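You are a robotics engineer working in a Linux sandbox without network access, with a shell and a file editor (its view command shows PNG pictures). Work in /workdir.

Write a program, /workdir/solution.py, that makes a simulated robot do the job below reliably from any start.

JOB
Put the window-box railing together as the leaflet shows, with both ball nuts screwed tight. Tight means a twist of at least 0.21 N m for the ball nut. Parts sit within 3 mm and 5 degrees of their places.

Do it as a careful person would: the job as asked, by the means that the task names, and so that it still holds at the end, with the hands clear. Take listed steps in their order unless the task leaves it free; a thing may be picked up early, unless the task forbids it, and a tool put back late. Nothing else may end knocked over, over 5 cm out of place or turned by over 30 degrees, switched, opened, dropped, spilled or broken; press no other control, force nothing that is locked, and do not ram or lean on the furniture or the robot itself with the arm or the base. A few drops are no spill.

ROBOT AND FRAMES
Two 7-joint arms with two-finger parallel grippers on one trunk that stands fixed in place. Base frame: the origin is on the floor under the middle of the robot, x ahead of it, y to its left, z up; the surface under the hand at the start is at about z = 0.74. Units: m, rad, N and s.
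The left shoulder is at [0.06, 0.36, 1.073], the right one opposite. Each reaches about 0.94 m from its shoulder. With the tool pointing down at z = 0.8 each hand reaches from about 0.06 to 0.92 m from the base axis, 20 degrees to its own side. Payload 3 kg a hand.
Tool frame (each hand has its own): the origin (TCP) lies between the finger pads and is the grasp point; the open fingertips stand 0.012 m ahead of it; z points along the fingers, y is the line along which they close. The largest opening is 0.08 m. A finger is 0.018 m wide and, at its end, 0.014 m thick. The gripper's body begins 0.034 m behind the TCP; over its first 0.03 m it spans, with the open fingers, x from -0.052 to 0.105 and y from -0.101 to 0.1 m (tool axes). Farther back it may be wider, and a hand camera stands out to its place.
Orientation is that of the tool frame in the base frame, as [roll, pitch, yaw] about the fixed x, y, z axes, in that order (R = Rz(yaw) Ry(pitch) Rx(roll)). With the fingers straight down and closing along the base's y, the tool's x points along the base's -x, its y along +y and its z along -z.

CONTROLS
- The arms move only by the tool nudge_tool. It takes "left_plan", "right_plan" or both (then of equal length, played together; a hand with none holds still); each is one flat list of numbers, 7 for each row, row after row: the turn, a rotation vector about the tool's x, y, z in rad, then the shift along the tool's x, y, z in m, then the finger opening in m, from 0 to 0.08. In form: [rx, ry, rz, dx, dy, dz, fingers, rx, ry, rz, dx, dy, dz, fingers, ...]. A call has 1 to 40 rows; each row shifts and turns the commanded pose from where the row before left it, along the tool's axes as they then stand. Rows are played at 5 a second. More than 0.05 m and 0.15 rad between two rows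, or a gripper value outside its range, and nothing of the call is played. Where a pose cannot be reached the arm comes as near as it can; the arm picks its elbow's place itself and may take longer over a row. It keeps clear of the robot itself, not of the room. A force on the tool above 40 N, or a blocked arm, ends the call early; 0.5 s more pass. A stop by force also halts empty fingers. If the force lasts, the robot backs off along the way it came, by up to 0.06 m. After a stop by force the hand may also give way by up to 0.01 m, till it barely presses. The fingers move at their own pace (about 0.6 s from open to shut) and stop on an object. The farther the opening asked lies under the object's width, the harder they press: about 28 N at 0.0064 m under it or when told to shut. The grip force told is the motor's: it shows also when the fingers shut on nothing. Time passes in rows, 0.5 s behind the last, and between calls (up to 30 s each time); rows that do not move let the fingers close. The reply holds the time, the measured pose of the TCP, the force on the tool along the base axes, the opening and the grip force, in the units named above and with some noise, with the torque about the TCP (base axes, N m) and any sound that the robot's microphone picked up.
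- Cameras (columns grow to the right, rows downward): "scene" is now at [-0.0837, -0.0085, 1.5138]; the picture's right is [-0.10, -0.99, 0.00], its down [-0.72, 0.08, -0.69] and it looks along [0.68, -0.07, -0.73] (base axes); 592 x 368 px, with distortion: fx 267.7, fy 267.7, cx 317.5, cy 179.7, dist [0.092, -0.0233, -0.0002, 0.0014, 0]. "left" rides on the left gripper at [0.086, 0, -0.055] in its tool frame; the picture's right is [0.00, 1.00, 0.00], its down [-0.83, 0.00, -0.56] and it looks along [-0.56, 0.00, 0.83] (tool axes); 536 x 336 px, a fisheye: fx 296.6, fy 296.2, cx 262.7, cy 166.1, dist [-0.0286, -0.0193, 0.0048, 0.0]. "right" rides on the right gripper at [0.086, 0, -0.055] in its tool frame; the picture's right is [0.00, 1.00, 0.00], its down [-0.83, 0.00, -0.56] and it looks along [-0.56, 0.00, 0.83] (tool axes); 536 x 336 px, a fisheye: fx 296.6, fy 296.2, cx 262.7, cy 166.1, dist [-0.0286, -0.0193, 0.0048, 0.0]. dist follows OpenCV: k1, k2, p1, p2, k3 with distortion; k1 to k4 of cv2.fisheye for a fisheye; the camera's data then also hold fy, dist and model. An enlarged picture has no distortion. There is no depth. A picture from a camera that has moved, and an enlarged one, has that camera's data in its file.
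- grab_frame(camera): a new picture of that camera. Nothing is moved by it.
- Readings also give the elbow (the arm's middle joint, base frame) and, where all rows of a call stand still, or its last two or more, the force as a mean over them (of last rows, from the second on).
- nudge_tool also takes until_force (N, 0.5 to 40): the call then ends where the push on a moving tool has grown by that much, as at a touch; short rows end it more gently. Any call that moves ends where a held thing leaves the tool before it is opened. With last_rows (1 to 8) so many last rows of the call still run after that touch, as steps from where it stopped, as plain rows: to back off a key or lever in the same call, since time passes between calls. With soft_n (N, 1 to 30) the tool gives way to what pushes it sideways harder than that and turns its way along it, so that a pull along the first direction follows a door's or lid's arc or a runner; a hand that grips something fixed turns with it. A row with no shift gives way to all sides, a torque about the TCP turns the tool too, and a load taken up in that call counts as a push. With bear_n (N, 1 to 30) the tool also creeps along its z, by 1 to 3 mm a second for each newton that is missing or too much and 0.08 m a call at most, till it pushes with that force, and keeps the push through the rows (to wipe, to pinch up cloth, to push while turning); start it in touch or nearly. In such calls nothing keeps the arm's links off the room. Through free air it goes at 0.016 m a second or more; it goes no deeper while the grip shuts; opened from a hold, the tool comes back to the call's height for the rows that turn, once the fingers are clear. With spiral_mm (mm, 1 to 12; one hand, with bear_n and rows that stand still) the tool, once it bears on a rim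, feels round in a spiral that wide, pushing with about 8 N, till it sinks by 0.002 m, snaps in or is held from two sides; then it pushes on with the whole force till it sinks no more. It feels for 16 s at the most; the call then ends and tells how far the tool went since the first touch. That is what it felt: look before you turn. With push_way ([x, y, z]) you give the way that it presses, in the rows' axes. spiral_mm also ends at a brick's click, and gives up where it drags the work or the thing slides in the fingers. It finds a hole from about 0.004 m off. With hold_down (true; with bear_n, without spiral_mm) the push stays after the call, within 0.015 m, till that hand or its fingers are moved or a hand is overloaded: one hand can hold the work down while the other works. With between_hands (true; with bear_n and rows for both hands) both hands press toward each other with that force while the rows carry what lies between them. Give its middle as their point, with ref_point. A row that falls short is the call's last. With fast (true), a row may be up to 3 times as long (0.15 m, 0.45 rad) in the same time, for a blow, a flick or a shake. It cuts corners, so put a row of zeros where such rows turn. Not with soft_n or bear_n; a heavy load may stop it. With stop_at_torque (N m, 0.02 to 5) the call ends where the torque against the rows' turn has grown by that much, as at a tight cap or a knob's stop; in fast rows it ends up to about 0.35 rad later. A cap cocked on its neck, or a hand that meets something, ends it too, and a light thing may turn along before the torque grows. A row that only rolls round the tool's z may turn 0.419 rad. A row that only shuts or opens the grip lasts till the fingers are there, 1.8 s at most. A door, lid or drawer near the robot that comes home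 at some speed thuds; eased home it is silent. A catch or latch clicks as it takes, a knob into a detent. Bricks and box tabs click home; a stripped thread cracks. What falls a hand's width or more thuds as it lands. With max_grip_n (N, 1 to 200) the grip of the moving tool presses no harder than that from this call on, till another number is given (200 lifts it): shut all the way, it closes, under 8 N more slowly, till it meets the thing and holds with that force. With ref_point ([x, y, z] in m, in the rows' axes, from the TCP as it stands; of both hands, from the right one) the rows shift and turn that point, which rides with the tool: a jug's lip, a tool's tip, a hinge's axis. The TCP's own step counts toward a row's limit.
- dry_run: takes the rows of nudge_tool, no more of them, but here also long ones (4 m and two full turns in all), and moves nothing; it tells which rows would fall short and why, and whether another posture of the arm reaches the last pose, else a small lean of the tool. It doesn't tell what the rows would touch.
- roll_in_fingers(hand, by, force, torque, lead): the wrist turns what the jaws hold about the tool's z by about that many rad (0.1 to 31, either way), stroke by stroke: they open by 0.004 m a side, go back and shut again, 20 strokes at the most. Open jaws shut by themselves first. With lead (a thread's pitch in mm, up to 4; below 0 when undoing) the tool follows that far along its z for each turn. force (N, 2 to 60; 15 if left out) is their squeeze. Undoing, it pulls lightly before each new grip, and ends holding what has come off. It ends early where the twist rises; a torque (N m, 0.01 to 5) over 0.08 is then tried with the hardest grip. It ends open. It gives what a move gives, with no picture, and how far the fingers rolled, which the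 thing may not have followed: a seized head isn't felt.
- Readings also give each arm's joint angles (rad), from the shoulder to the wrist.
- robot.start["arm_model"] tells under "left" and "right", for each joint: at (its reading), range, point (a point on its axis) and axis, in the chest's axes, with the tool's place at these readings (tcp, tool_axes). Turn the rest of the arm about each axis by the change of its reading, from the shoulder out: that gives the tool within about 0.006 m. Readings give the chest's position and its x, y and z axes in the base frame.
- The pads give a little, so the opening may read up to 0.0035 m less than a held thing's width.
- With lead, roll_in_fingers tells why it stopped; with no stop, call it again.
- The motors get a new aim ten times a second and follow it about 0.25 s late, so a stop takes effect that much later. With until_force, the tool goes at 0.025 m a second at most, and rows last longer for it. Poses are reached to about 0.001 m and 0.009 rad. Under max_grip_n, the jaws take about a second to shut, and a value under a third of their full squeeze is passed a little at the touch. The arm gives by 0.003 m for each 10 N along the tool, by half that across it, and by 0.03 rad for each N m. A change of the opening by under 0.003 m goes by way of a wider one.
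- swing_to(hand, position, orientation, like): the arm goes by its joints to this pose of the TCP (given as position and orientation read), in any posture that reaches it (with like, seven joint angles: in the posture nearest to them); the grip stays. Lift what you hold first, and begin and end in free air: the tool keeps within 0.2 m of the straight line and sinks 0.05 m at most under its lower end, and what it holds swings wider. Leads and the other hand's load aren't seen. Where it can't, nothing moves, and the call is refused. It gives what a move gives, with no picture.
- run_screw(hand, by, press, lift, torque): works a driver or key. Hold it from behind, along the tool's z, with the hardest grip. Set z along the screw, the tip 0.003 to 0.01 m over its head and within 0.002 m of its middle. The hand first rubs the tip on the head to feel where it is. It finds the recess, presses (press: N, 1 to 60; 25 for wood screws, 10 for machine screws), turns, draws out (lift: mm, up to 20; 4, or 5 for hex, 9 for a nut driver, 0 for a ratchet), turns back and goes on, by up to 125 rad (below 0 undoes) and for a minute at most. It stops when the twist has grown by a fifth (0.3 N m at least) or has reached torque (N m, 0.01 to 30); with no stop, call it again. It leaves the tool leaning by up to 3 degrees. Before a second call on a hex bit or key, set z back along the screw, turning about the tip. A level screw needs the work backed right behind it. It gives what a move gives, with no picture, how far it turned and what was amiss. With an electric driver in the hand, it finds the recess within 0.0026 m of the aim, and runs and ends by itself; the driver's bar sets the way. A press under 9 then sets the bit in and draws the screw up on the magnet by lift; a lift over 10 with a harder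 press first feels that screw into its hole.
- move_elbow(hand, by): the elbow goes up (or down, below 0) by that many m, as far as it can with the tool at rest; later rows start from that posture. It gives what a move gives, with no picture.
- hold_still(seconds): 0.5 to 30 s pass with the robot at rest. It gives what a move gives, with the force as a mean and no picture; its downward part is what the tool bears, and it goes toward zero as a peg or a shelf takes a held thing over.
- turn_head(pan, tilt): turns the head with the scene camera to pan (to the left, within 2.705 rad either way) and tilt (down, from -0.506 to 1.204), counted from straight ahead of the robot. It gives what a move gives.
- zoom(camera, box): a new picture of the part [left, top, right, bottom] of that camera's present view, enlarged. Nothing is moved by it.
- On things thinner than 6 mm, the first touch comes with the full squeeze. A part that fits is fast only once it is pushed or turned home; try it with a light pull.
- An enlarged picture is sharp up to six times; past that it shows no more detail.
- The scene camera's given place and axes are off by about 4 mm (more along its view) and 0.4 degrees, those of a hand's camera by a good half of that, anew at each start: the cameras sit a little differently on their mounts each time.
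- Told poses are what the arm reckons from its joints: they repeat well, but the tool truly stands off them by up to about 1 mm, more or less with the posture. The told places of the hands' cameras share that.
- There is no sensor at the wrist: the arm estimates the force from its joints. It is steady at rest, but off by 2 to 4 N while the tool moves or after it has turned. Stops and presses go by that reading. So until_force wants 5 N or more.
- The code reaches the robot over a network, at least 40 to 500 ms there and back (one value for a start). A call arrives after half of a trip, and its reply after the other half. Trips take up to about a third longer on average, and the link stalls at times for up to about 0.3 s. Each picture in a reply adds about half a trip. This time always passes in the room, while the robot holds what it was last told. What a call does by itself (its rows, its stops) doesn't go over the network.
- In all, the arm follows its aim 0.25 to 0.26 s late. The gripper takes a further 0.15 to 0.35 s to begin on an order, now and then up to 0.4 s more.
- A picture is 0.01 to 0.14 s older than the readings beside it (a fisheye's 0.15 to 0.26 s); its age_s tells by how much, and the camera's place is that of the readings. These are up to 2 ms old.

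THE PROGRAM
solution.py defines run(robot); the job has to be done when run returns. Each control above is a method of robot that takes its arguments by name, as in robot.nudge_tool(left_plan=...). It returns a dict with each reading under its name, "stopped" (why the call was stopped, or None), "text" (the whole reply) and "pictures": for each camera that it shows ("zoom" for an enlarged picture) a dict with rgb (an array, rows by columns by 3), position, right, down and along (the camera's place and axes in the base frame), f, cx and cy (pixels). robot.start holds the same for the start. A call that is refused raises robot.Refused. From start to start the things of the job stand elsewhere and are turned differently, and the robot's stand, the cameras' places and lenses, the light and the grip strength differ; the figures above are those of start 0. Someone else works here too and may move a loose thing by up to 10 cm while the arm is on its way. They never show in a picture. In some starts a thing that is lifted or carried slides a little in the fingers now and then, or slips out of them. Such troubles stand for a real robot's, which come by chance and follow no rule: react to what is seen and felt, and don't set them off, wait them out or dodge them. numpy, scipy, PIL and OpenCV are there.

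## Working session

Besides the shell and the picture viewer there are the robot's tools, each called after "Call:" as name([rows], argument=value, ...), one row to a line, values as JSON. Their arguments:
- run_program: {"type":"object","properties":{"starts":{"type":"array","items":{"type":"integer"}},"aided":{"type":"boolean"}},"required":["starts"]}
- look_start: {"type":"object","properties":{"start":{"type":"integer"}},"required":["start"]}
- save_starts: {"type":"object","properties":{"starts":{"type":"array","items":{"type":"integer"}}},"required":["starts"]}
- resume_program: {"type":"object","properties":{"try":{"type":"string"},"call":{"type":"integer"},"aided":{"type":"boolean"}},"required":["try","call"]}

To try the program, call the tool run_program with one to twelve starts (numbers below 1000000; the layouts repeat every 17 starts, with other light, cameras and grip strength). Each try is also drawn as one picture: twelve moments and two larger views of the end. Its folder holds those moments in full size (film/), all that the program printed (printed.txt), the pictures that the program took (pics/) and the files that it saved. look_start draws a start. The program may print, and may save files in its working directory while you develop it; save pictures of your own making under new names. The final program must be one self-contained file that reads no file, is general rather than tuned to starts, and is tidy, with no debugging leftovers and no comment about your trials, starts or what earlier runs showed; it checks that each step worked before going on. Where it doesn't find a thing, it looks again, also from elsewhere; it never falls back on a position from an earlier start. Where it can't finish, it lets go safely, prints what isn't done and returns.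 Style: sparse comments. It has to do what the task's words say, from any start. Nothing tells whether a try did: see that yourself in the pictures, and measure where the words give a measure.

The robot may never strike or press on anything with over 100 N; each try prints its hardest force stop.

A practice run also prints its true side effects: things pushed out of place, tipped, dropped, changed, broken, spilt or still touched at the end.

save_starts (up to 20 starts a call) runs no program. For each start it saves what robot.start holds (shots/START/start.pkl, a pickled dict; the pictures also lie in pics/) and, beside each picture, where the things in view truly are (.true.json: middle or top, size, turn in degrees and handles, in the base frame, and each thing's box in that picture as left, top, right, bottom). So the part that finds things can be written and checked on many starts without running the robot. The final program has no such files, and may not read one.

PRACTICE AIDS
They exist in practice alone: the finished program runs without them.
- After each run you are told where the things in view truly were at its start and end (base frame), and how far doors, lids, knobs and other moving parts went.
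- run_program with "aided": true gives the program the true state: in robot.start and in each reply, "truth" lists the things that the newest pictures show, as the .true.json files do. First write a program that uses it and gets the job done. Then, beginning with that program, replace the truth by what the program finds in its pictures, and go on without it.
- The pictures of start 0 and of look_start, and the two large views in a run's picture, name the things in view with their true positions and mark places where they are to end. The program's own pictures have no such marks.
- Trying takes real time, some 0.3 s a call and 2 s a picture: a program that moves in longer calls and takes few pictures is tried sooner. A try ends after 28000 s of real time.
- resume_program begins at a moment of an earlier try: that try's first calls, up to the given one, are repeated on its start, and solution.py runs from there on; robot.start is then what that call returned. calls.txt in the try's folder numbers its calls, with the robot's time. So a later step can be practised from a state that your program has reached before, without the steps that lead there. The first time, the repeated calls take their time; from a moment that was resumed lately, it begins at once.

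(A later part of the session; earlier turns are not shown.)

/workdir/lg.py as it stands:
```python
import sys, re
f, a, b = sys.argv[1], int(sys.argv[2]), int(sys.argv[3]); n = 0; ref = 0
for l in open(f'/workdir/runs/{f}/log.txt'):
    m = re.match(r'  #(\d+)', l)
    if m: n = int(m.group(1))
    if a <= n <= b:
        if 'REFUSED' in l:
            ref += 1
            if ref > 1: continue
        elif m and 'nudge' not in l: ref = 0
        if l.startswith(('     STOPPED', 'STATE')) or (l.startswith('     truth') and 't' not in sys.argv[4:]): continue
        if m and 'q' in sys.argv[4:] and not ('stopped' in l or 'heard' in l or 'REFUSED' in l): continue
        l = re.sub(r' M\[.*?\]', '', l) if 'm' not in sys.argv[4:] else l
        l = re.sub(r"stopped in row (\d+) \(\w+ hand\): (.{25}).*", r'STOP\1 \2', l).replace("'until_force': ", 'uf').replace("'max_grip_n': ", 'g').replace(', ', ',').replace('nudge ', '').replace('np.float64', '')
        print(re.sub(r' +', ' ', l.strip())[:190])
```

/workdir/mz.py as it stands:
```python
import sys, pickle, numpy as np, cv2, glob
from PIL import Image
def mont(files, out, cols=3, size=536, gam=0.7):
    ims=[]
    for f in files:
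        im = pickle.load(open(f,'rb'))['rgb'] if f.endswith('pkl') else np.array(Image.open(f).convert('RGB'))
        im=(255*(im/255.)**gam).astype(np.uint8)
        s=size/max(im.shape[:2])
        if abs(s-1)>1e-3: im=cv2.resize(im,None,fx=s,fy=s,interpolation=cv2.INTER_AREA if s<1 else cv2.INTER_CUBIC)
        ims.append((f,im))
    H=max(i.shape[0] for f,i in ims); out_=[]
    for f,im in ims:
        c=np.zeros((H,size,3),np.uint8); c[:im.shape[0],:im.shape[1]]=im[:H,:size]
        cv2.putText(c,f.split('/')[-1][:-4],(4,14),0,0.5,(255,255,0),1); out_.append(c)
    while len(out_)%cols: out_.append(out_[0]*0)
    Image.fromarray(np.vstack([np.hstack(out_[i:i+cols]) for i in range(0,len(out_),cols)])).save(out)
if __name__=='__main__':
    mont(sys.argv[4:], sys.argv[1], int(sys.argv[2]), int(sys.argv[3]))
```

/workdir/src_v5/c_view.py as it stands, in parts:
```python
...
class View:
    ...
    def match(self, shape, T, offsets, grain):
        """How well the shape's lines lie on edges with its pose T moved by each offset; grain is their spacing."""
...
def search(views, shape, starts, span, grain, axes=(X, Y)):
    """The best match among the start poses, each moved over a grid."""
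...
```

```bash
cd /workdir && python3 lg.py 031_start53 195 440 q | grep -v "^fit\|^lower\|^insert\|^seated\|^set_down\|^missing\|^look_round\|^inspect\|STOP. the force" | cut -c1-190
```

```text
TROUBLE a picket slipped out of the fingers
recover
picket [0.5685 0.2801 0.8485] yaw -12 tilt 0
picket [0.5185 0.295 0.8484] yaw -12 tilt 3
advance picket 0.056
take picket [0.5185 0.295 0.8484] yaw -12 tilt 3 left cost 0.07 open 0.032 hand yaw 168 z [-0.01 -0.04 -1. ] > yaw -180 z [ 0. 0. -1.] at [0.59 0.006 0.786]
-> picket [0.5905 0.0061 0.8508] yaw 0 tilt 0
advance picket 0.112
take picket [0.5685 0.2801 0.8485] yaw -12 tilt 0 left cost 0.07 open 0.032 hand yaw 168 z [ 0. -0. -1.] > yaw -180 z [ 0. 0. -1.] at [0.59 0.062 0.786]
-> picket [0.5904 0.0624 0.8508] yaw -0 tilt 0
advance picket collar -0.112
take picket collar [ 0.7429 -0.3776 0.7484] yaw 31 tilt 0 right cost 1.43 open 0.046 hand yaw 31 z [ 0.45 0.27 -0.85] > yaw 0 z [ 0.52 0. -0.85] at [ 0.59 -0.162 0.954]
-> picket collar [ 0.5891 -0.1591 0.7931] yaw 0 tilt 0
advance picket collar -0.056
take picket collar [ 0.52 -0.13 0.7484] yaw -90 tilt 0 right cost 1.40 open 0.046 hand yaw 0 z [ 0.52 0. -0.85] > yaw 0 z [ 0.52 0. -0.85] at [ 0.59 -0.106 0.954]
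#279 538.4 r 16 p[0.5198,-0.1306,0.9261] w0.0 F[2.0,-0.3,-0.9] q[-0.0,2.5,-1.4,0.2,-1.4] ['STOP10 the held thing left the t
TROUBLE a picket collar slipped out of the fingers
recover
-> 0.98 picket collar [ 0.4768 -0.1494 0.7484] yaw -1 tilt 180 [-0. -0. -1.]
picket collar [ 0.4768 -0.1494 0.7484] yaw -1 tilt 180
advance picket collar -0.056
take picket collar [ 0.4412 -0.3348 0.7484] yaw -7 tilt 0 right cost 1.61 open 0.046 hand yaw 83 z [ 0.06 0.52 -0.85] > yaw 0 z [ 0.52 0. -0.85] at [ 0.59 -0.106 0.954]
-> picket collar [ 0.5902 -0.1042 0.7932] yaw 0 tilt 0
advance picket collar 0.0
take picket collar [ 0.5204 -0.4085 0.7484] yaw 15 tilt 0 right cost 1.66 open 0.036 hand yaw -75 z [ 0.14 -0.5 -0.85] > yaw 0 z [ 0.52 0. -0.85] at [ 0.59 -0.05 0.954]
-> picket collar [ 0.5893 -0.0476 0.7932] yaw 1 tilt 0
advance picket collar 0.056
carry picket collar [ 0.3711 -0.2712 0.7484] yaw -7 tilt 0 right cost 0.38 open 0.046 hand yaw -7 z [-0. 0. -1.] > yaw -180 z [ 0. 0. -1.] at [ 0.57 -0.48 0.74] picket collar [ 0.5701 -0.48 
take picket collar [ 0.3711 -0.2712 0.7484] yaw -7 tilt 0 right cost 0.38 open 0.046 hand yaw -7 z [-0. 0. -1.] > yaw -180 z [ 0. 0. -1.] at [ 0.57 -0.48 0.74]
advance picket collar 0.056
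take picket collar [ 0.5701 -0.48 0.7484] yaw -180 tilt 0 right cost 1.06 open 0.046 hand yaw -180 z [-0.41 -0. -0.91] > yaw 0 z [ 0.41 0. -0.91] at [0.59 0.006 0.954]
-> picket collar [0.5886 0.0088 0.7932] yaw 0 tilt 0
advance picket collar 0.112
carry picket collar [ 0.4768 -0.1494 0.7484] yaw -1 tilt 180 right cost 0.83 open 0.046 hand yaw 179 z [ 0. -0. -1.] > yaw -180 z [ 0. 0. -1.] at [ 0.52 -0.13 0.757] picket collar [ 0.52 -0.
take picket collar [ 0.4768 -0.1494 0.7484] yaw -1 tilt 180 right cost 0.83 open 0.046 hand yaw 179 z [ 0. -0. -1.] > yaw -180 z [ 0. 0. -1.] at [ 0.52 -0.13 0.757]
-> 1.0 picket collar [ 0.5204 -0.1315 0.7484] yaw -0 tilt 180 [ 0. -0. -1.]
picket collar [ 0.5204 -0.1315 0.7484] yaw -0 tilt 180
advance picket collar 0.112
carry picket collar [ 0.5204 -0.1315 0.7484] yaw -0 tilt 180 left cost 1.77 open 0.046 hand yaw 180 z [ 0.52 -0. -0.85] > yaw -135 z [-0.57 -0.58 -0.58] at [0.451 0.436 0.76 ] picket collar 
take picket collar [ 0.5204 -0.1315 0.7484] yaw -0 tilt 180 left cost 1.77 open 0.046 hand yaw 180 z [ 0.52 -0. -0.85] > yaw -135 z [-0.57 -0.58 -0.58] at [0.451 0.436 0.76 ]
-> 0.74 picket collar [0.4456 0.4309 0.753 ] yaw -45 tilt 90 [-0.71 -0.7 0. ]
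picket collar [0.4456 0.4309 0.753 ] yaw -45 tilt 90
advance picket collar 0.112
carry picket collar [0.4456 0.4309 0.753 ] yaw -45 tilt 90 left cost 0.72 open 0.046 hand yaw -135 z [-0. 0. -1.] > yaw -135 z [-0.58 -0.58 -0.56] at [0.498 0.433 0.755] picket collar [0.494
take picket collar [0.4456 0.4309 0.753 ] yaw -45 tilt 90 left cost 0.72 open 0.046 hand yaw -135 z [-0. 0. -1.] > yaw -135 z [-0.58 -0.58 -0.56] at [0.498 0.433 0.755]
#413 835.4 l 11 p[0.4964,0.4327,0.7929] w0.0 F[-0.1,1.0,-0.4] q[0.1,1.9,0.3,1.4,0.3] ['STOP11 the held thing left the t
TROUBLE a picket collar slipped out of the fingers
recover
-> 0.83 picket collar [0.4374 0.4408 0.753 ] yaw 5 tilt 90 [ 0.08 -1. 0. ]
picket collar [0.4374 0.4408 0.753 ] yaw 5 tilt 90
advance picket collar 0.112
carry picket collar [0.4374 0.4408 0.753 ] yaw 5 tilt 90 left cost 0.63 open 0.046 hand yaw 95 z [-0.04 0.52 -0.85] > yaw 135 z [ 0.29 -0.29 -0.91] at [0.466 0.433 0.747] picket collar [0.46
take picket collar [0.4374 0.4408 0.753 ] yaw 5 tilt 90 left cost 0.63 open 0.046 hand yaw 95 z [-0.04 0.52 -0.85] > yaw 135 z [ 0.29 -0.29 -0.91] at [0.466 0.433 0.747]
-> 0.99 picket collar [0.466 0.4325 0.7484] yaw 45 tilt 0 [-0. -0. 1.]
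picket collar [0.466 0.4325 0.7484] yaw 45 tilt 0
advance picket collar 0.112
take picket collar [0.466 0.4325 0.7484] yaw 45 tilt 0 left cost 1.22 open 0.046 hand yaw -135 z [-0.37 -0.37 -0.85] > yaw 0 z [ 0.52 0. -0.85] at [0.59 0.062 0.954]
```

```bash
cd /workdir && python3 lg.py 031_start38 243 262 | cut -c1-170;  python3 lg.py 031_start38 338 362 | cut -c1-170; python3 lg.py 031_start38 394 412 | cut -c1-170
```

```text
#243 573.1 l 1 p[0.6357,0.1555,0.986] w0.0118 F[-0.9,0.5,-2.3] q[0.2,1.9,-0.1,0.9,0.4]
#244 575.8 l 10 {uf10} p[0.6353,0.1553,0.9392] w0.0118 F[1.2,1.3,1.6] q[0.2,2.0,-0.1,0.8,0.4]
#245 577.8 l 2 {g200} p[0.6353,0.1558,0.9392] w0.0228 F[-0.2,-0.6,-0.8] q[0.2,2.0,-0.1,0.8,0.4]
#246 579.0 l 2 p[0.6344,0.1553,0.9916] w0.0228 F[0.4,-1.2,-0.6] q[0.2,1.9,-0.1,0.9,0.4]
seated picket 0.056
fit v048_seated seated picket d[0.2,-0.3,-1.2,-0.2,2.1,-0.7] s 0.98 like 0.93 cl 0.86
-> picket [0.6384 0.156 0.8503] yaw -0 tilt 0
advance picket 0.112
take picket [0.5 0.3656 0.8485] yaw 30 tilt 0 left cost 0.03 open 0.032 hand yaw 120 z [-0. -0. -1.] > yaw 180 z [-0. 0. -1.] at [0.638 0.212 0.786]
#249 584.0 swing l p[0.5005,0.3657,1.0262] w0.0228 F[-2.5,-1.3,-1.2] q[-0.0,2.5,0.0,0.9,-1.1]
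fit v049_aim aim picket d[-0.6,0.4,-0.0,-7.7,0.3,1.0] s 0.43 like 0.46 cl 0.35
TROUBLE a picket is not where it was
recover
look_round
#252 588.0 swing l p[0.4541,0.366,1.0703] w0.0228 F[-0.6,-0.8,-1.1] q[0.0,2.3,0.0,1.4,-0.0]
#255 593.8 swing l p[0.4544,0.4664,1.0697] w0.0228 F[-0.7,-0.6,-1.2] q[-0.0,2.3,-0.1,1.4,-0.2]
missing {}
picket [0.4955 0.3739 0.8485] yaw 28 tilt 1
advance picket 0.112
take picket [0.4955 0.3739 0.8485] yaw 28 tilt 1 left cost 0.04 open 0.032 hand yaw 118 z [-0.01 -0.02 -1. ] > yaw 180 z [-0. 0. -1.] at [0.638 0.212 0.786]
#258 600.2 swing l p[0.4973,0.3774,1.0261] w0.0228 F[-3.1,-2.0,-2.0] q[-0.0,2.5,0.0,0.9,-1.1]
fit v052_aim aim picket d[1.0,-0.3,0.0,-15.2,-14.4,0.3] s 0.92 like 0.64 cl 0.75
#261 603.6 l 2 p[0.4923,0.379,0.9855] w0.0319 F[-2.2,-1.4,-1.0] q[-0.0,2.6,0.0,0.8,-1.1]
#262 606.3 l 3 {uf8} p[0.4933,0.377,0.9361] w0.0319 F[-1.4,0.6,0.6] q[-0.1,2.6,0.0,0.6,-1.2]
#338 762.8 r 3 {uf8} p[0.479,-0.3062,0.7567] w0.046 F[0.8,1.0,0.1] q[0.0,2.3,0.2,0.7,0.2]
#339 764.4 r 2 {g200} p[0.479,-0.3062,0.7569] w0.0251 F[1.1,0.9,0.0] q[0.0,2.3,0.2,0.7,0.2]
#340 765.5 r 2 p[0.4782,-0.3064,0.7714] w0.0251 F[1.2,0.9,-0.5] q[0.0,2.3,0.2,0.8,0.2]
insert
#341 772.4 r 40 p[0.4996,-0.1259,0.8349] w0.0 F[-3.6,0.8,2.7] q[0.2,2.3,-0.4,0.7,-0.4] ['STOP18 the held thing left the t
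TROUBLE a picket collar slipped out of the fingers
recover
#342 774.1 r 2 {g200} p[0.5004,-0.1266,0.8354] w0.0498 F[-4.1,-0.2,1.8] q[0.2,2.3,-0.4,0.7,-0.4]
look_round
#343 776.3 swing r p[0.4545,-0.1261,1.0699] w0.0498 F[-0.8,-0.2,0.2] q[0.0,2.2,0.1,1.4,0.4]
inspect finial [ 0.5377 -0.1344 0.7677] yaw 47 tilt 0
fit v066_inspect settle finial d[-0.6,-0.4,-0.0,-0.0,-0.0,22.8] s 0.87 like 0.93 cl 0.83
fit v066_inspect settle finial d[2.1,1.0,-0.0,-0.0,-0.0,5.1] s 0.28 like 0.58 cl 0.28
-> 0.87 finial [ 0.5371 -0.1348 0.7677] yaw 46 tilt 0 [-0. 0. 1.]
#347 785.1 swing r p[0.4548,-0.0267,1.0702] w0.0498 F[-0.7,0.7,1.1] q[0.1,2.0,0.2,1.4,0.6]
inspect picket collar [0.4928 0.1955 0.7524] yaw 7 tilt 117
fit v068_inspect settle picket collar d[0.5,0.0,-0.0,0.0,-0.0,-0.0] s 0.33 like 0.49 cl 0.23
fit v068_inspect settle picket collar d[0.5,-0.0,0.0,0.0,-0.0,15.7] s 0.38 like 0.20 cl 0.35
fit v068_inspect settle picket collar d[-0.2,0.0,-0.0,-0.0,0.0,-61.9] s 0.26 like 0.49 cl 0.31
fit v068_inspect settle picket collar d[0.5,-0.5,0.0,0.0,0.0,-0.6] s 0.60 like 0.49 cl 0.41
-> 0.6 picket collar [0.4948 0.204 0.7484] yaw -0 tilt 180 [-0. 0. -1.]
missing {}
rail [ 0.4953 -0.0118 0.747 ] yaw 0 tilt 0
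finial [ 0.5371 -0.1348 0.7677] yaw 46 tilt 0
picket collar [0.4948 0.204 0.7484] yaw -0 tilt 180
advance picket collar 0.0
take picket collar [ 0.4412 -0.1929 0.7484] yaw -2 tilt 0 right cost 1.05 open 0.046 hand yaw 178 z [-0.41 0.01 -0.91] > yaw -0 z [ 0.41 -0. -0.91] at [0.638 0.1 0.954]
#351 793.4 swing r p[0.5335,-0.195,0.9599] w0.0498 F[1.3,-1.0,0.0] q[-0.1,2.0,0.1,1.3,0.2]
fit v069_aim settle picket collar d[-0.1,-0.4,-0.0,0.0,0.0,15.2] s 0.90 like 0.76 cl 0.88
#354 797.8 r 6 p[0.4628,-0.1947,0.8023] w0.0456 F[0.4,0.0,-0.6] q[0.0,2.3,0.2,0.9,0.2]
#355 800.7 r 3 {uf8} p[0.4427,-0.1933,0.7564] w0.0456 F[-0.1,0.3,1.2] q[0.0,2.4,0.2,0.7,0.2]
#356 802.2 r 2 {g200} p[0.4427,-0.1934,0.7567] w0.0251 F[-0.2,1.2,1.2] q[0.0,2.4,0.2,0.7,0.2]
#357 803.3 r 2 p[0.4425,-0.1933,0.7713] w0.0251 F[0.0,1.9,-0.6] q[0.0,2.4,0.2,0.8,0.2]
insert
#358 813.9 r 40 p[0.6207,0.0914,0.9956] w0.0251 F[-7.0,-0.2,3.3] q[0.4,1.7,-0.7,0.8,-2.0]
#359 814.9 r 1 p[0.6364,0.0997,0.9958] w0.0251 F[-7.2,-1.4,4.7] q[0.4,1.6,-0.7,0.8,-2.0]
fit v070_sight measure picket collar d[-0.3,-0.2,-1.5,9.1,0.0,-0.8] s 0.95 like 0.01 cl 0.84
fit v070_sight measure picket collar d[-0.3,-0.1,0.0,9.1,0.1,-0.7] s 0.95 like 0.01 cl 0.84
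fit v070_sight sight picket d[-0.4,-0.2,0.0,0.4,-14.3,-2.0] s 0.91 like 0.00 cl 0.75
#362 817.7 r 1 p[0.6323,0.102,0.9755] w0.0251 F[-5.3,-0.9,4.0] q[0.4,1.6,-0.7,0.7,-2.0]
#394 898.2 r 2 p[0.5763,0.1563,0.8221] w0.0369 F[0.8,0.7,-0.6] q[-0.0,1.7,-1.9,0.9,-0.6]
seated picket collar 0.056
fit v074_seated seated picket collar d[-0.4,0.4,-0.8,-0.0,0.0,3.9] s 0.94 like 0.00 cl 0.76
-> picket collar [0.6377 0.1567 0.7931] yaw 0 tilt 0
advance picket collar 0.112
carry picket collar [0.4948 0.204 0.7484] yaw -0 tilt 180 left cost 2.10 open 0.046 hand yaw -90 z [-0. -0.75 -0.66] > yaw 45 z [-0.43 -0.43 -0.8 ] at [0.449 0.237 0.761]
take picket collar [0.4948 0.204 0.7484] yaw -0 tilt 180 left cost 2.10 open 0.046 hand yaw -90 z [-0. -0.75 -0.66] > yaw 45 z [-0.43 -0.43 -0.8 ] at [0.449 0.237 0.761]
#397 903.1 r 4 p[0.576,0.1565,1.0001] w0.0369 F[0.4,0.6,-1.4] q[0.0,1.8,-1.7,0.8,-0.9]
#398 907.2 swing r p[0.3001,-0.6205,1.15] w0.0369 F[7.9,1.0,-7.2] q[0.0,2.5,0.0,1.3,-0.2]
#399 909.7 swing l p[0.4949,0.3275,0.8622] w0.0369 F[7.9,2.2,-1.3] q[0.0,2.5,1.1,1.0,0.5]
fit v075_aim settle picket collar d[-0.2,-1.0,0.0,-0.0,-0.0,-2.0] s 0.39 like 0.03 cl 0.49
TROUBLE a picket collar is not where it was
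recover
look_round
#402 913.7 swing l p[0.4491,0.2019,1.0706] w0.0369 F[3.8,2.2,-0.2] q[0.0,2.3,0.1,1.4,0.3]
#405 921.1 swing l p[0.4492,0.3009,1.0701] w0.0369 F[4.8,0.5,-1.1] q[0.0,2.3,0.0,1.4,0.1]
#408 926.1 swing l p[0.4488,0.1002,1.0699] w0.0369 F[4.7,2.8,-0.4] q[0.0,2.1,0.2,1.4,0.5]
#411 931.3 swing l p[0.4934,0.1502,1.0695] w0.0369 F[4.2,-0.2,-1.6] q[-0.0,2.1,0.1,1.4,0.4]
```

```bash
cd /workdir && for n in 38 40 42 43 45 46 50 51 52 53; do echo "== $n"; grep -h "stop_at_torque" runs/031_start$n/log.txt | sed -E "s/.*(#[0-9]+) .* w([0-9.]+) F.*M(\[[^]]*\]).*\['(.{0,110}).*/\1 w\2 \3 \4/" | cut -c1-170; grep -A3 "^seated \(ball\|post\)" runs/031_start$n/log.txt | grep -e "->" | tr '\n' ' ' | sed 's/tilt 0//g; s/ \+/ /g'; echo; done
```

```text
== 38
#515 w0.0315 [-0.13, -0.04, -0.12] stopped in row 2 (right hand): the torque grew by the amount asked; the commanded pose is now the measured one
  #545 1523.6 nudge l 8 {'stop_at_torque': 0.27} p[0.6394, 0.275, 0.9548] w0.0312 F[-1.5, 1.7, -0.4] M[-0.28, -0.17, -0.34] q[0.4, 2.0, -0.1, 0.9, -1.7] 
#550 w0.0315 [0.08, -0.02, -0.11] stopped in row 2 (left hand): the torque grew by the amount asked; the commanded pose is now the measured one'
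 -> post collar [ 0.6384 -0.0749 0.7947] yaw 0 -> post collar [0.6376 0.2751 0.7947] yaw -1 -> ball nut [ 0.6376 -0.0748 0.9472] yaw 0 -> ball nut [0.638 0.2749 0.9478] yaw -0 
== 40
#403 w0.0322 [-0.04, 0.02, -0.06] stopped in row 2 (right hand): the torque grew by the amount asked; the commanded pose is now the measured one
#431 w0.0316 [-0.17, -0.02, -0.22] stopped in row 2 (left hand): the torque grew by the amount asked; the commanded pose is now the measured one'
 -> post collar [ 0.5911 -0.1244 0.795 ] yaw 0 -> post collar [0.5903 0.225 0.7949] yaw 0 -> ball nut [ 0.5911 -0.1263 0.9476] yaw -0 -> ball nut [0.5904 0.2248 0.9483] yaw -0 
== 42
#414 w0.0315 [0.0, -0.19, -0.15] stopped in row 2 (right hand): the torque grew by the amount asked; the commanded pose is now the measured one
#446 w0.0314 [0.0, 0.04, -0.15] stopped in row 2 (right hand): the torque grew by the amount asked; the commanded pose is now the measured one
 -> post collar [ 0.639 -0.2745 0.7934] yaw 0 -> post collar [0.6383 0.0741 0.7934] yaw 0 -> ball nut [ 0.6394 -0.2744 0.9475] yaw 0 -> ball nut [0.639 0.0759 0.9481] yaw 0 
== 43
#423 w0.0313 [-0.15, 0.07, -0.14] stopped in row 4 (right hand): the torque grew by the amount asked; the commanded pose is now the measured one
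#452 w0.0324 [-0.13, 0.0, 0.23] stopped in row 2 (right hand): the torque grew by the amount asked; the commanded pose is now the measured one
 -> post collar [ 0.6381 -0.1756 0.7957] yaw 0 -> post collar [0.6368 0.1748 0.7942] yaw -0 -> ball nut [ 0.6366 -0.1755 0.9476] yaw -0 -> ball nut [0.6361 0.1746 0.9484] yaw -0 
== 45
#383 w0.0321 [0.07, 0.04, -0.24] stopped in row 3 (right hand): the torque grew by the amount asked; the commanded pose is now the measured one
#419 w0.0313 [0.23, -0.1, -0.18] stopped in row 3 (left hand): the torque grew by the amount asked; the commanded pose is now the measured one'
 -> post collar [ 0.5902 -0.1752 0.7945] yaw 0 -> post collar [0.5898 0.1762 0.7949] yaw 0 -> ball nut [ 0.5896 -0.1754 0.9471] yaw 0 -> ball nut [0.5911 0.176 0.9466] yaw -0 
== 46
#398 w0.0322 [-0.02, 0.02, 0.06] stopped in row 2 (right hand): the torque grew by the amount asked; the commanded pose is now the measured one
#438 w0.0311 [0.01, -0.17, -0.13] stopped in row 6 (left hand): the torque grew by the amount asked; the commanded pose is now the measured one'
 -> post collar [ 0.6919 -0.2267 0.7936] yaw -0 -> post collar [0.6897 0.1234 0.7936] yaw 0 -> ball nut [ 0.6898 -0.2253 0.9468] yaw -1 -> ball nut [0.6918 0.1248 0.9472] yaw -0 
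== 50
#416 w0.0322 [0.13, 0.1, -0.2] stopped in row 2 (right hand): the torque grew by the amount asked; the commanded pose is now the measured one
#446 w0.0314 [-0.21, 0.04, -0.03] stopped in row 2 (left hand): the torque grew by the amount asked; the commanded pose is now the measured one'
 -> post collar [ 0.59 -0.0762 0.7946] yaw -0 -> post collar [0.5897 0.2738 0.7944] yaw -0 -> ball nut [ 0.5897 -0.0766 0.9472] yaw 0 -> ball nut [0.5902 0.2746 0.9482] yaw -1 
== 51
  #413 1170.3 nudge r 8 {'stop_at_torque': 0.27} p[0.6894, -0.1253, 0.9548] w0.0312 F[-2.5, -2.1, 0.1] M[0.01, -0.02, 0.11] q[0.3, 1.7, -0.1, 1.0, -0.7] 
#422 w0.0312 [0.01, 0.15, 0.18] stopped in row 2 (right hand): the torque grew by the amount asked; the commanded pose is now the measured one
#454 w0.0316 [-0.18, 0.11, -0.01] stopped in row 3 (left hand): the torque grew by the amount asked; the commanded pose is now the measured one'
 -> post collar [ 0.6902 -0.1266 0.7947] yaw 0 -> post collar [0.6889 0.2248 0.7933] yaw 1 -> ball nut [0.6902 0.2228 0.9484] yaw 0 
== 52
#435 w0.0316 [-0.2, -0.01, -0.47] stopped in row 2 (right hand): the torque grew by the amount asked; the commanded pose is now the measured one
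#476 w0.0316 [0.16, 0.37, -0.27] stopped in row 3 (left hand): the torque grew by the amount asked; the commanded pose is now the measured one'
 -> post collar [ 0.6898 -0.2258 0.7946] yaw 0 -> post collar [0.6899 0.1267 0.7946] yaw -0 -> ball nut [ 0.6894 -0.2244 0.947 ] yaw 1 -> ball nut [0.6907 0.1269 0.9467] yaw -0 
== 53
#492 w0.0323 [0.06, -0.2, -0.04] stopped in row 5 (right hand): the torque grew by the amount asked; the commanded pose is now the measured one
#520 w0.0316 [0.06, -0.04, -0.27] stopped in row 3 (right hand): the torque grew by the amount asked; the commanded pose is now the measured one
 -> post collar [ 0.5897 -0.225 0.7945] yaw -0 -> ball nut [ 0.5896 -0.2254 0.9478] yaw 0 -> ball nut [0.59 0.1242 0.9472] yaw 0 
```

```bash
cd /workdir && ls runs/031_start38/v06[4-8]*.jpg runs/031_start38/v07[5-9]*.jpg runs/031_start38/v08[0-3]*.jpg; python3 mz.py m.png 3 520 runs/031_start38/v06[5-8]*.jpg runs/031_start38/v07[56]*.jpg; python3 lg.py 031_start38 411 500 q | grep -v "^lower\|^insert\|^seated\|^set_down\|^missing\|^look_round\|STOP. the force" | cut -c1-190
```

```text
runs/031_start38/v064_aim.jpg
runs/031_start38/v065_survey_view.jpg
runs/031_start38/v066_inspect.jpg
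runs/031_start38/v067_survey_view.jpg
runs/031_start38/v068_inspect.jpg
runs/031_start38/v075_aim.jpg
runs/031_start38/v076_survey_view.jpg
runs/031_start38/v077_survey_view.jpg
runs/031_start38/v078_survey_view.jpg
runs/031_start38/v079_survey_view.jpg
runs/031_start38/v080_survey_view.jpg
runs/031_start38/v081_survey_view.jpg
runs/031_start38/v082_survey_view.jpg
runs/031_start38/v083_survey_view.jpg
inspect picket collar [1.0873 0.3968 0.7484] yaw 0 tilt 180
fit v085_inspect settle picket collar d[-0.5,0.2,0.0,-0.0,0.0,142.8] s 0.18 like 0.00 cl 0.09
fit v085_inspect settle picket collar d[-0.2,0.4,0.0,-0.0,0.0,41.5] s 0.14 like 0.00 cl 0.09
fit v085_inspect settle picket collar d[-0.2,1.0,0.0,-0.0,-0.0,1.3] s 0.15 like 0.00 cl 0.20
fit v085_inspect settle picket collar d[0.0,0.6,0.0,-0.0,0.0,93.2] s 0.11 like 0.00 cl 0.11
-> 0.0 picket collar [1.0958 0.4061 0.7484] yaw 90 tilt 0 [0. 0. 1.]
inspect picket collar [1.0867 0.0347 0.7484] yaw -1 tilt 180
fit v086_inspect settle picket collar d[0.5,-1.0,-0.0,-0.0,0.0,128.9] s 0.18 like 0.00 cl 0.11
fit v086_inspect settle picket collar d[0.8,-0.1,0.0,0.0,-0.0,55.9] s 0.12 like 0.00 cl 0.08
fit v086_inspect settle picket collar d[0.6,0.1,0.0,-0.0,0.0,131.6] s 0.35 like 0.00 cl 0.16
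fit v086_inspect settle picket collar d[1.5,-0.3,0.0,-0.0,0.0,127.6] s 0.20 like 0.00 cl 0.14
-> 0.0 picket collar [1.0902 0.0277 0.7484] yaw 89 tilt 0 [0. 0. 1.]
inspect picket collar [1.0872 0.3552 0.7484] yaw -3 tilt 180
fit v087_inspect settle picket collar d[-0.7,0.9,0.0,-0.0,0.0,125.5] s 0.15 like 0.00 cl 0.08
fit v087_inspect settle picket collar d[0.0,0.7,-0.0,-0.0,0.0,143.5] s 0.13 like 0.00 cl 0.09
fit v087_inspect settle picket collar d[-0.1,0.8,0.0,-0.0,0.0,2.3] s 0.14 like 0.00 cl 0.17
fit v087_inspect settle picket collar d[0.9,1.1,0.0,-0.0,0.0,-5.6] s 0.16 like 0.00 cl 0.03
-> 0.0 picket collar [1.0955 0.3441 0.7484] yaw 89 tilt 0 [-0. 0. 1.]
inspect picket collar [ 0.5026 -0.1736 0.7484] yaw 33 tilt 0
fit v091_inspect settle picket collar d[-0.2,0.1,-0.0,-0.0,0.0,-39.5] s 0.91 like 0.80 cl 0.89
fit v091_inspect settle picket collar d[-0.5,-0.3,0.0,0.0,-0.0,-29.0] s 0.44 like 0.62 cl 0.45
fit v091_inspect settle picket collar d[-1.3,-0.2,0.0,-0.0,0.0,-77.2] s 0.35 like 0.77 cl 0.62
fit v091_inspect settle picket collar d[-0.6,0.5,-0.0,-0.0,0.0,-80.5] s 0.49 like 0.77 cl 0.79
-> 0.91 picket collar [ 0.5025 -0.1735 0.7484] yaw 35 tilt 0 [0. 0. 1.]
rail [0.4932 0.1005 0.747 ] yaw -0 tilt 0
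picket collar [ 0.5025 -0.1735 0.7484] yaw 35 tilt 0
advance picket collar 0.112
take picket collar [ 0.5025 -0.1735 0.7484] yaw 35 tilt 0 left cost 1.43 open 0.046 hand yaw 35 z [ 0.43 0.3 -0.85] > yaw -0 z [ 0.52 -0. -0.85] at [0.638 0.212 0.954]
fit v092_aim settle picket collar d[-0.2,0.0,-0.0,0.0,-0.0,10.6] s 0.97 like 0.80 cl 0.91
fit v093_sight measure picket collar d[-0.5,-0.8,-1.1,7.0,-0.3,-0.4] s 0.91 like 0.00 cl 0.82
fit v093_sight measure picket collar d[-0.5,-0.7,1.7,6.7,-0.3,-0.4] s 0.92 like 0.00 cl 0.82
fit v093_sight sight picket d[-0.4,0.3,0.0,0.3,0.6,1.2] s 1.00 like 0.00 cl 0.80
fit v094_seated seated picket collar d[0.3,-0.2,-0.5,0.0,0.0,6.0] s 0.93 like 0.00 cl 0.77
-> picket collar [0.6385 0.2121 0.7934] yaw 0 tilt 0
advance rail 0.0
carry finial [0.5387 0.0749 0.7678] yaw 69 tilt 0 right cost 0.44 open 0.042 hand yaw 159 z [ 0. -0. -1.] > yaw 180 z [-0. 0. -1.] at [ 0.492 -0.364 0.74 ] finial [ 0.4915 -0.3643 0.7678] ya
take finial [0.5387 0.0749 0.7678] yaw 69 tilt 0 right cost 0.44 open 0.042 hand yaw 159 z [ 0. -0. -1.] > yaw 180 z [-0. 0. -1.] at [ 0.492 -0.364 0.74 ]
fit v095_aim settle finial d[0.5,0.2,0.0,-0.0,-0.0,40.1] s 0.82 like 0.94 cl 0.84
advance rail 0.0
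take rail [0.4932 0.1005 0.747 ] yaw -0 tilt 0 right cost 0.18 open 0.050 hand yaw -90 z [ 0. -0. -1.] > yaw -90 z [-0. 0. -1.] at [0.638 0.1 0.954]
fit v096_aim settle rail d[0.0,0.8,-0.0,-0.0,0.0,0.8] s 0.97 like 0.84 cl 0.82
fit v097_sight measure rail d[-0.3,-0.3,-0.9,6.4,-0.1,2.2] s 0.88 like 0.00 cl 0.81
fit v097_sight measure rail d[-0.3,-0.3,0.5,-7.4,-0.1,2.2] s 0.87 like 0.00 cl 0.81
fit v097_sight sight base d[-0.2,0.2,0.0,-0.0,0.0,1.6] s 0.94 cl 0.67
fit v098_seated seated rail d[-0.9,0.7,-0.1,-0.0,-0.0,2.1] s 0.92 like 0.93 cl 0.88
-> rail [0.637 0.101 0.9224] yaw -0 tilt 0
advance ball nut -0.175
take ball nut [ 0.5636 -0.2367 0.7586] yaw 1 tilt 0 right cost 0.05 open 0.052 hand yaw -134 z [ 0. 0. -1.] > yaw 180 z [-0. 0. -1.] at [ 0.637 -0.075 0.945]
fit v099_aim settle ball nut d[0.2,-0.4,-0.0,-0.0,-0.0,8.2] s 0.93 like 0.96 cl 0.93
```

View /workdir/m.png

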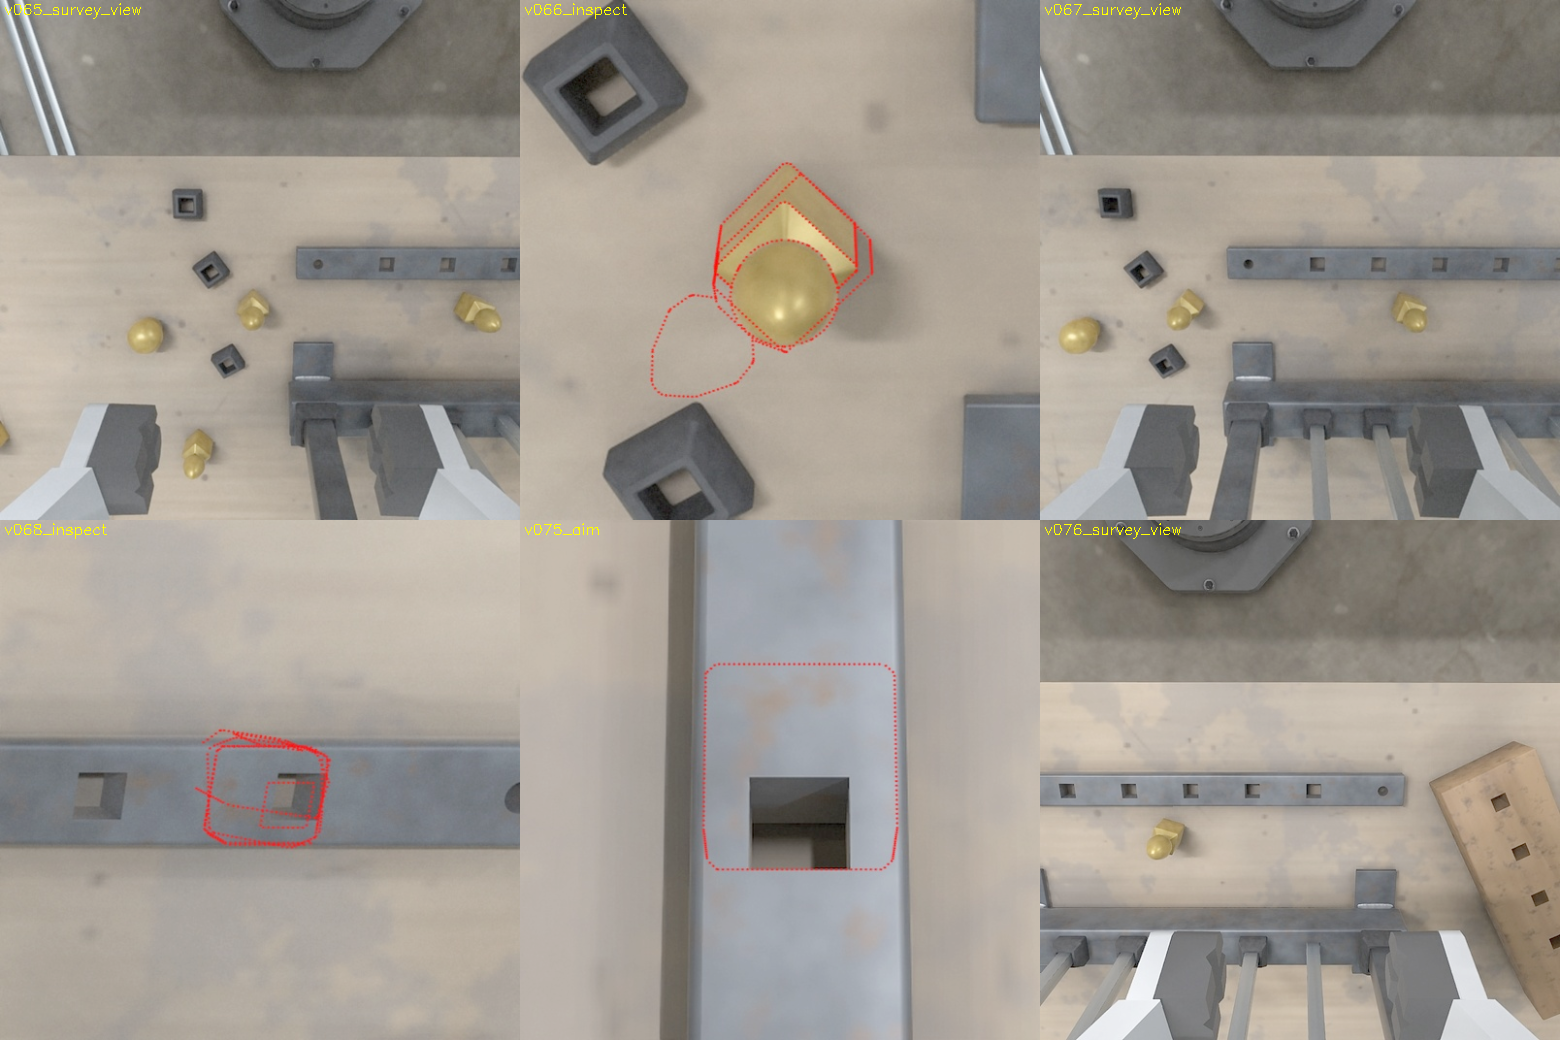

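```bash
cd /workdir && grep -A12 "^seated ball nut -0.175" runs/031_start51/log.txt | cut -c1-130; grep -A10 "^seated post collar 0.175" runs/031_start53/log.txt | cut -c1-130; cat > t33.py <<'E'
import re, glob, sys
rows = []
for f in sorted(glob.glob('runs/0[23]*_start*/log.txt')):
    L = open(f).read().split('\n')
    for i, l in enumerate(L):
        m = re.match(r'   -> ([\d.]+) (.*?) \[(.*?)\] yaw (\S+) tilt (\d+)', l)
        if m and float(m.group(1)) > 0.3 and m.group(2) != 'picket':
            fits = []
            j = i - 1
            while 'fit ' in L[j] or 'truth' in L[j]:
                k = re.search(r's ([\d.]+) like (-?[\d.]+) cl (-?[\d.]+)', L[j]); j -= 1
                if k: fits.append(tuple(map(float, k.groups())))
            if fits: rows.append((float(m.group(1)), max(fits, key=lambda x: x[0] * min(1, x[1] / 0.4)), m.group(2), m.group(5), f.split('/')[1], m.group(3)))
print(len(rows))
for r in sorted(rows):
    if r[0] < 0.7 or r[1][2] < 0.62: print(r)
E
python3 t33.py
```

```text
seated ball nut -0.175
     fit v069_seated seated ball nut d[0.7, -0.2, -0.7, -0.0, 0.0, 11.1] s 0.54 like 0.92 cl 0.84
  #432 1241.6 swing r   p[0.572, -0.156, 1.1565] w0.0464 F[-0.3, 0.6, 1.0] M[-0.21, -0.24, -0.01] q[-0.1, 2.0, -0.0, 1.2, 0.1] 
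     fit v070_seated seated ball nut d[0.6, 0.2, -0.0, 0.0, -0.0, 3.5] s 0.80 like 0.95 cl 0.89
   -> ball nut [ 0.6906 -0.1263  0.9481] yaw 0 tilt 0
STATE 434 rss 449
advance ball nut 0.175
take ball nut [0.5448 0.2841 0.7586] yaw -15 tilt 0 left cost 0.13 open 0.052 hand yaw 120 z [ 0. -0. -1.] > yaw -180 z [ 0. -0. -
  #435 1247.3 swing r   p[0.2996, -0.6204, 1.1504] w0.0464 F[1.1, -0.8, 0.4] M[0.03, 0.21, 0.09] q[0.0, 2.5, 0.0, 1.3, -0.2] 
  #436 1250.3 swing l   p[0.5448, 0.284, 1.0003] w0.0368 F[0.6, 0.6, -0.6] M[0.18, -0.26, 0.06] q[0.0, 2.4, 0.0, 0.9, -0.9] 
     fit v071_aim settle ball nut d[-0.3, 0.8, 0.0, -0.0, 0.0, 8.3] s 0.69 like 0.95 cl 0.93
  #439 1254.8 nudge l 7  p[0.5458, 0.2848, 0.8148] w0.0516 F[3.2, -0.3, 3.3] M[0.31, -0.03, 0.08] q[0.0, 2.4, -0.0, 0.4, -0.9] 
  #440 1257.9 nudge l 3 {'until_force': 8} p[0.5457, 0.2837, 0.7634] w0.0516 F[3.6, -0.7, -0.7] M[0.0, 0.39, 0.14] q[0.0, 2.4, 0.0
seated post collar 0.175
     fit v025_seated seated post collar d[-0.5, 0.6, -3.1, -0.0, -0.0, 1.8] s 0.59 like 0.00 cl 0.42
  #110 191.2 nudge r 4  p[0.5305, 0.1254, 0.999] w0.0498 F[-1.1, -0.4, 0.2] M[-0.01, 0.19, -0.47] q[-0.1, 2.0, -1.7, 0.8, -0.8] 
  #111 194.2 swing r   p[0.4725, 0.0945, 1.0025] w0.0498 F[2.8, -1.4, 5.0] M[0.08, 0.66, -0.18] q[-0.0, 2.0, -0.1, 0.9, 0.6] 
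     fit v026_seated seated post collar d[0.4, 1.5, -1.2, 0.0, -0.0, 2.5] s 0.86 like 0.01 cl 0.68
   -> post collar [0.5903 0.1265 0.7937] yaw 0 tilt 0
STATE 113 rss 447
advance picket -0.112
carry picket collar [ 0.6521 -0.3052  0.7484] yaw 29 tilt 0 right cost 0.72 open 0.046 hand yaw 119 z [-0.2   0.36 -0.91] > yaw 0 
take picket collar [ 0.6521 -0.3052  0.7484] yaw 29 tilt 0 right cost 0.72 open 0.046 hand yaw 119 z [-0.2   0.36 -0.91] > yaw 0 z
  #114 204.8 swing r   p[0.6967, -0.3861, 0.9598] w0.0498 F[5.0, -2.7, 7.1] M[-0.04, 0.86, 0.42] q[-0.0, 1.6, 0.4, 1.3, 0.8] 
82
(0.33, (0.33, 0.93, 0.27), 'finial', '90', '028_start44', ' 0.6788 -0.0852  0.751 ')
(0.43, (0.43, 0.42, 0.45), 'finial', '0', '028_start44', ' 0.6738 -0.0969  0.7678')
(0.5, (0.5, 0.48, 0.51), 'finial', '90', '028_start44', ' 0.6924 -0.1048  0.751 ')
(0.5, (0.5, 0.7, 0.42), 'finial', '0', '028_start44', ' 0.6708 -0.0966  0.7677')
(0.51, (0.51, 0.61, 0.63), 'picket collar', '180', '027_start28', ' 0.5058 -0.1757  0.7484')
(0.59, (0.59, 0.69, 0.34), 'finial', '0', '028_start44', ' 0.6727 -0.0967  0.7678')
(0.6, (0.6, 0.49, 0.41), 'picket collar', '180', '031_start38', '0.4948 0.204  0.7484')
(0.61, (0.79, 0.31, 0.89), 'post collar', '0', '027_start28', ' 0.5503 -0.0971  0.7493')
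(0.66, (0.66, 0.49, 0.87), 'post collar', '0', '027_start28', '0.5465 0.0965 0.7493')
(0.67, (0.67, 0.95, 0.8), 'finial', '90', '031_start38', ' 0.7331 -0.2135  0.751 ')
(0.69, (0.69, 0.97, 0.72), 'finial', '90', '029_start44', ' 0.75   -0.0923  0.751 ')
(0.71, (0.71, 0.62, 0.58), 'picket collar', '180', '027_start28', ' 0.5072 -0.1765  0.7484')
(0.73, (0.73, 0.63, 0.59), 'picket collar', '180', '027_start28', ' 0.5068 -0.1767  0.7484')
```

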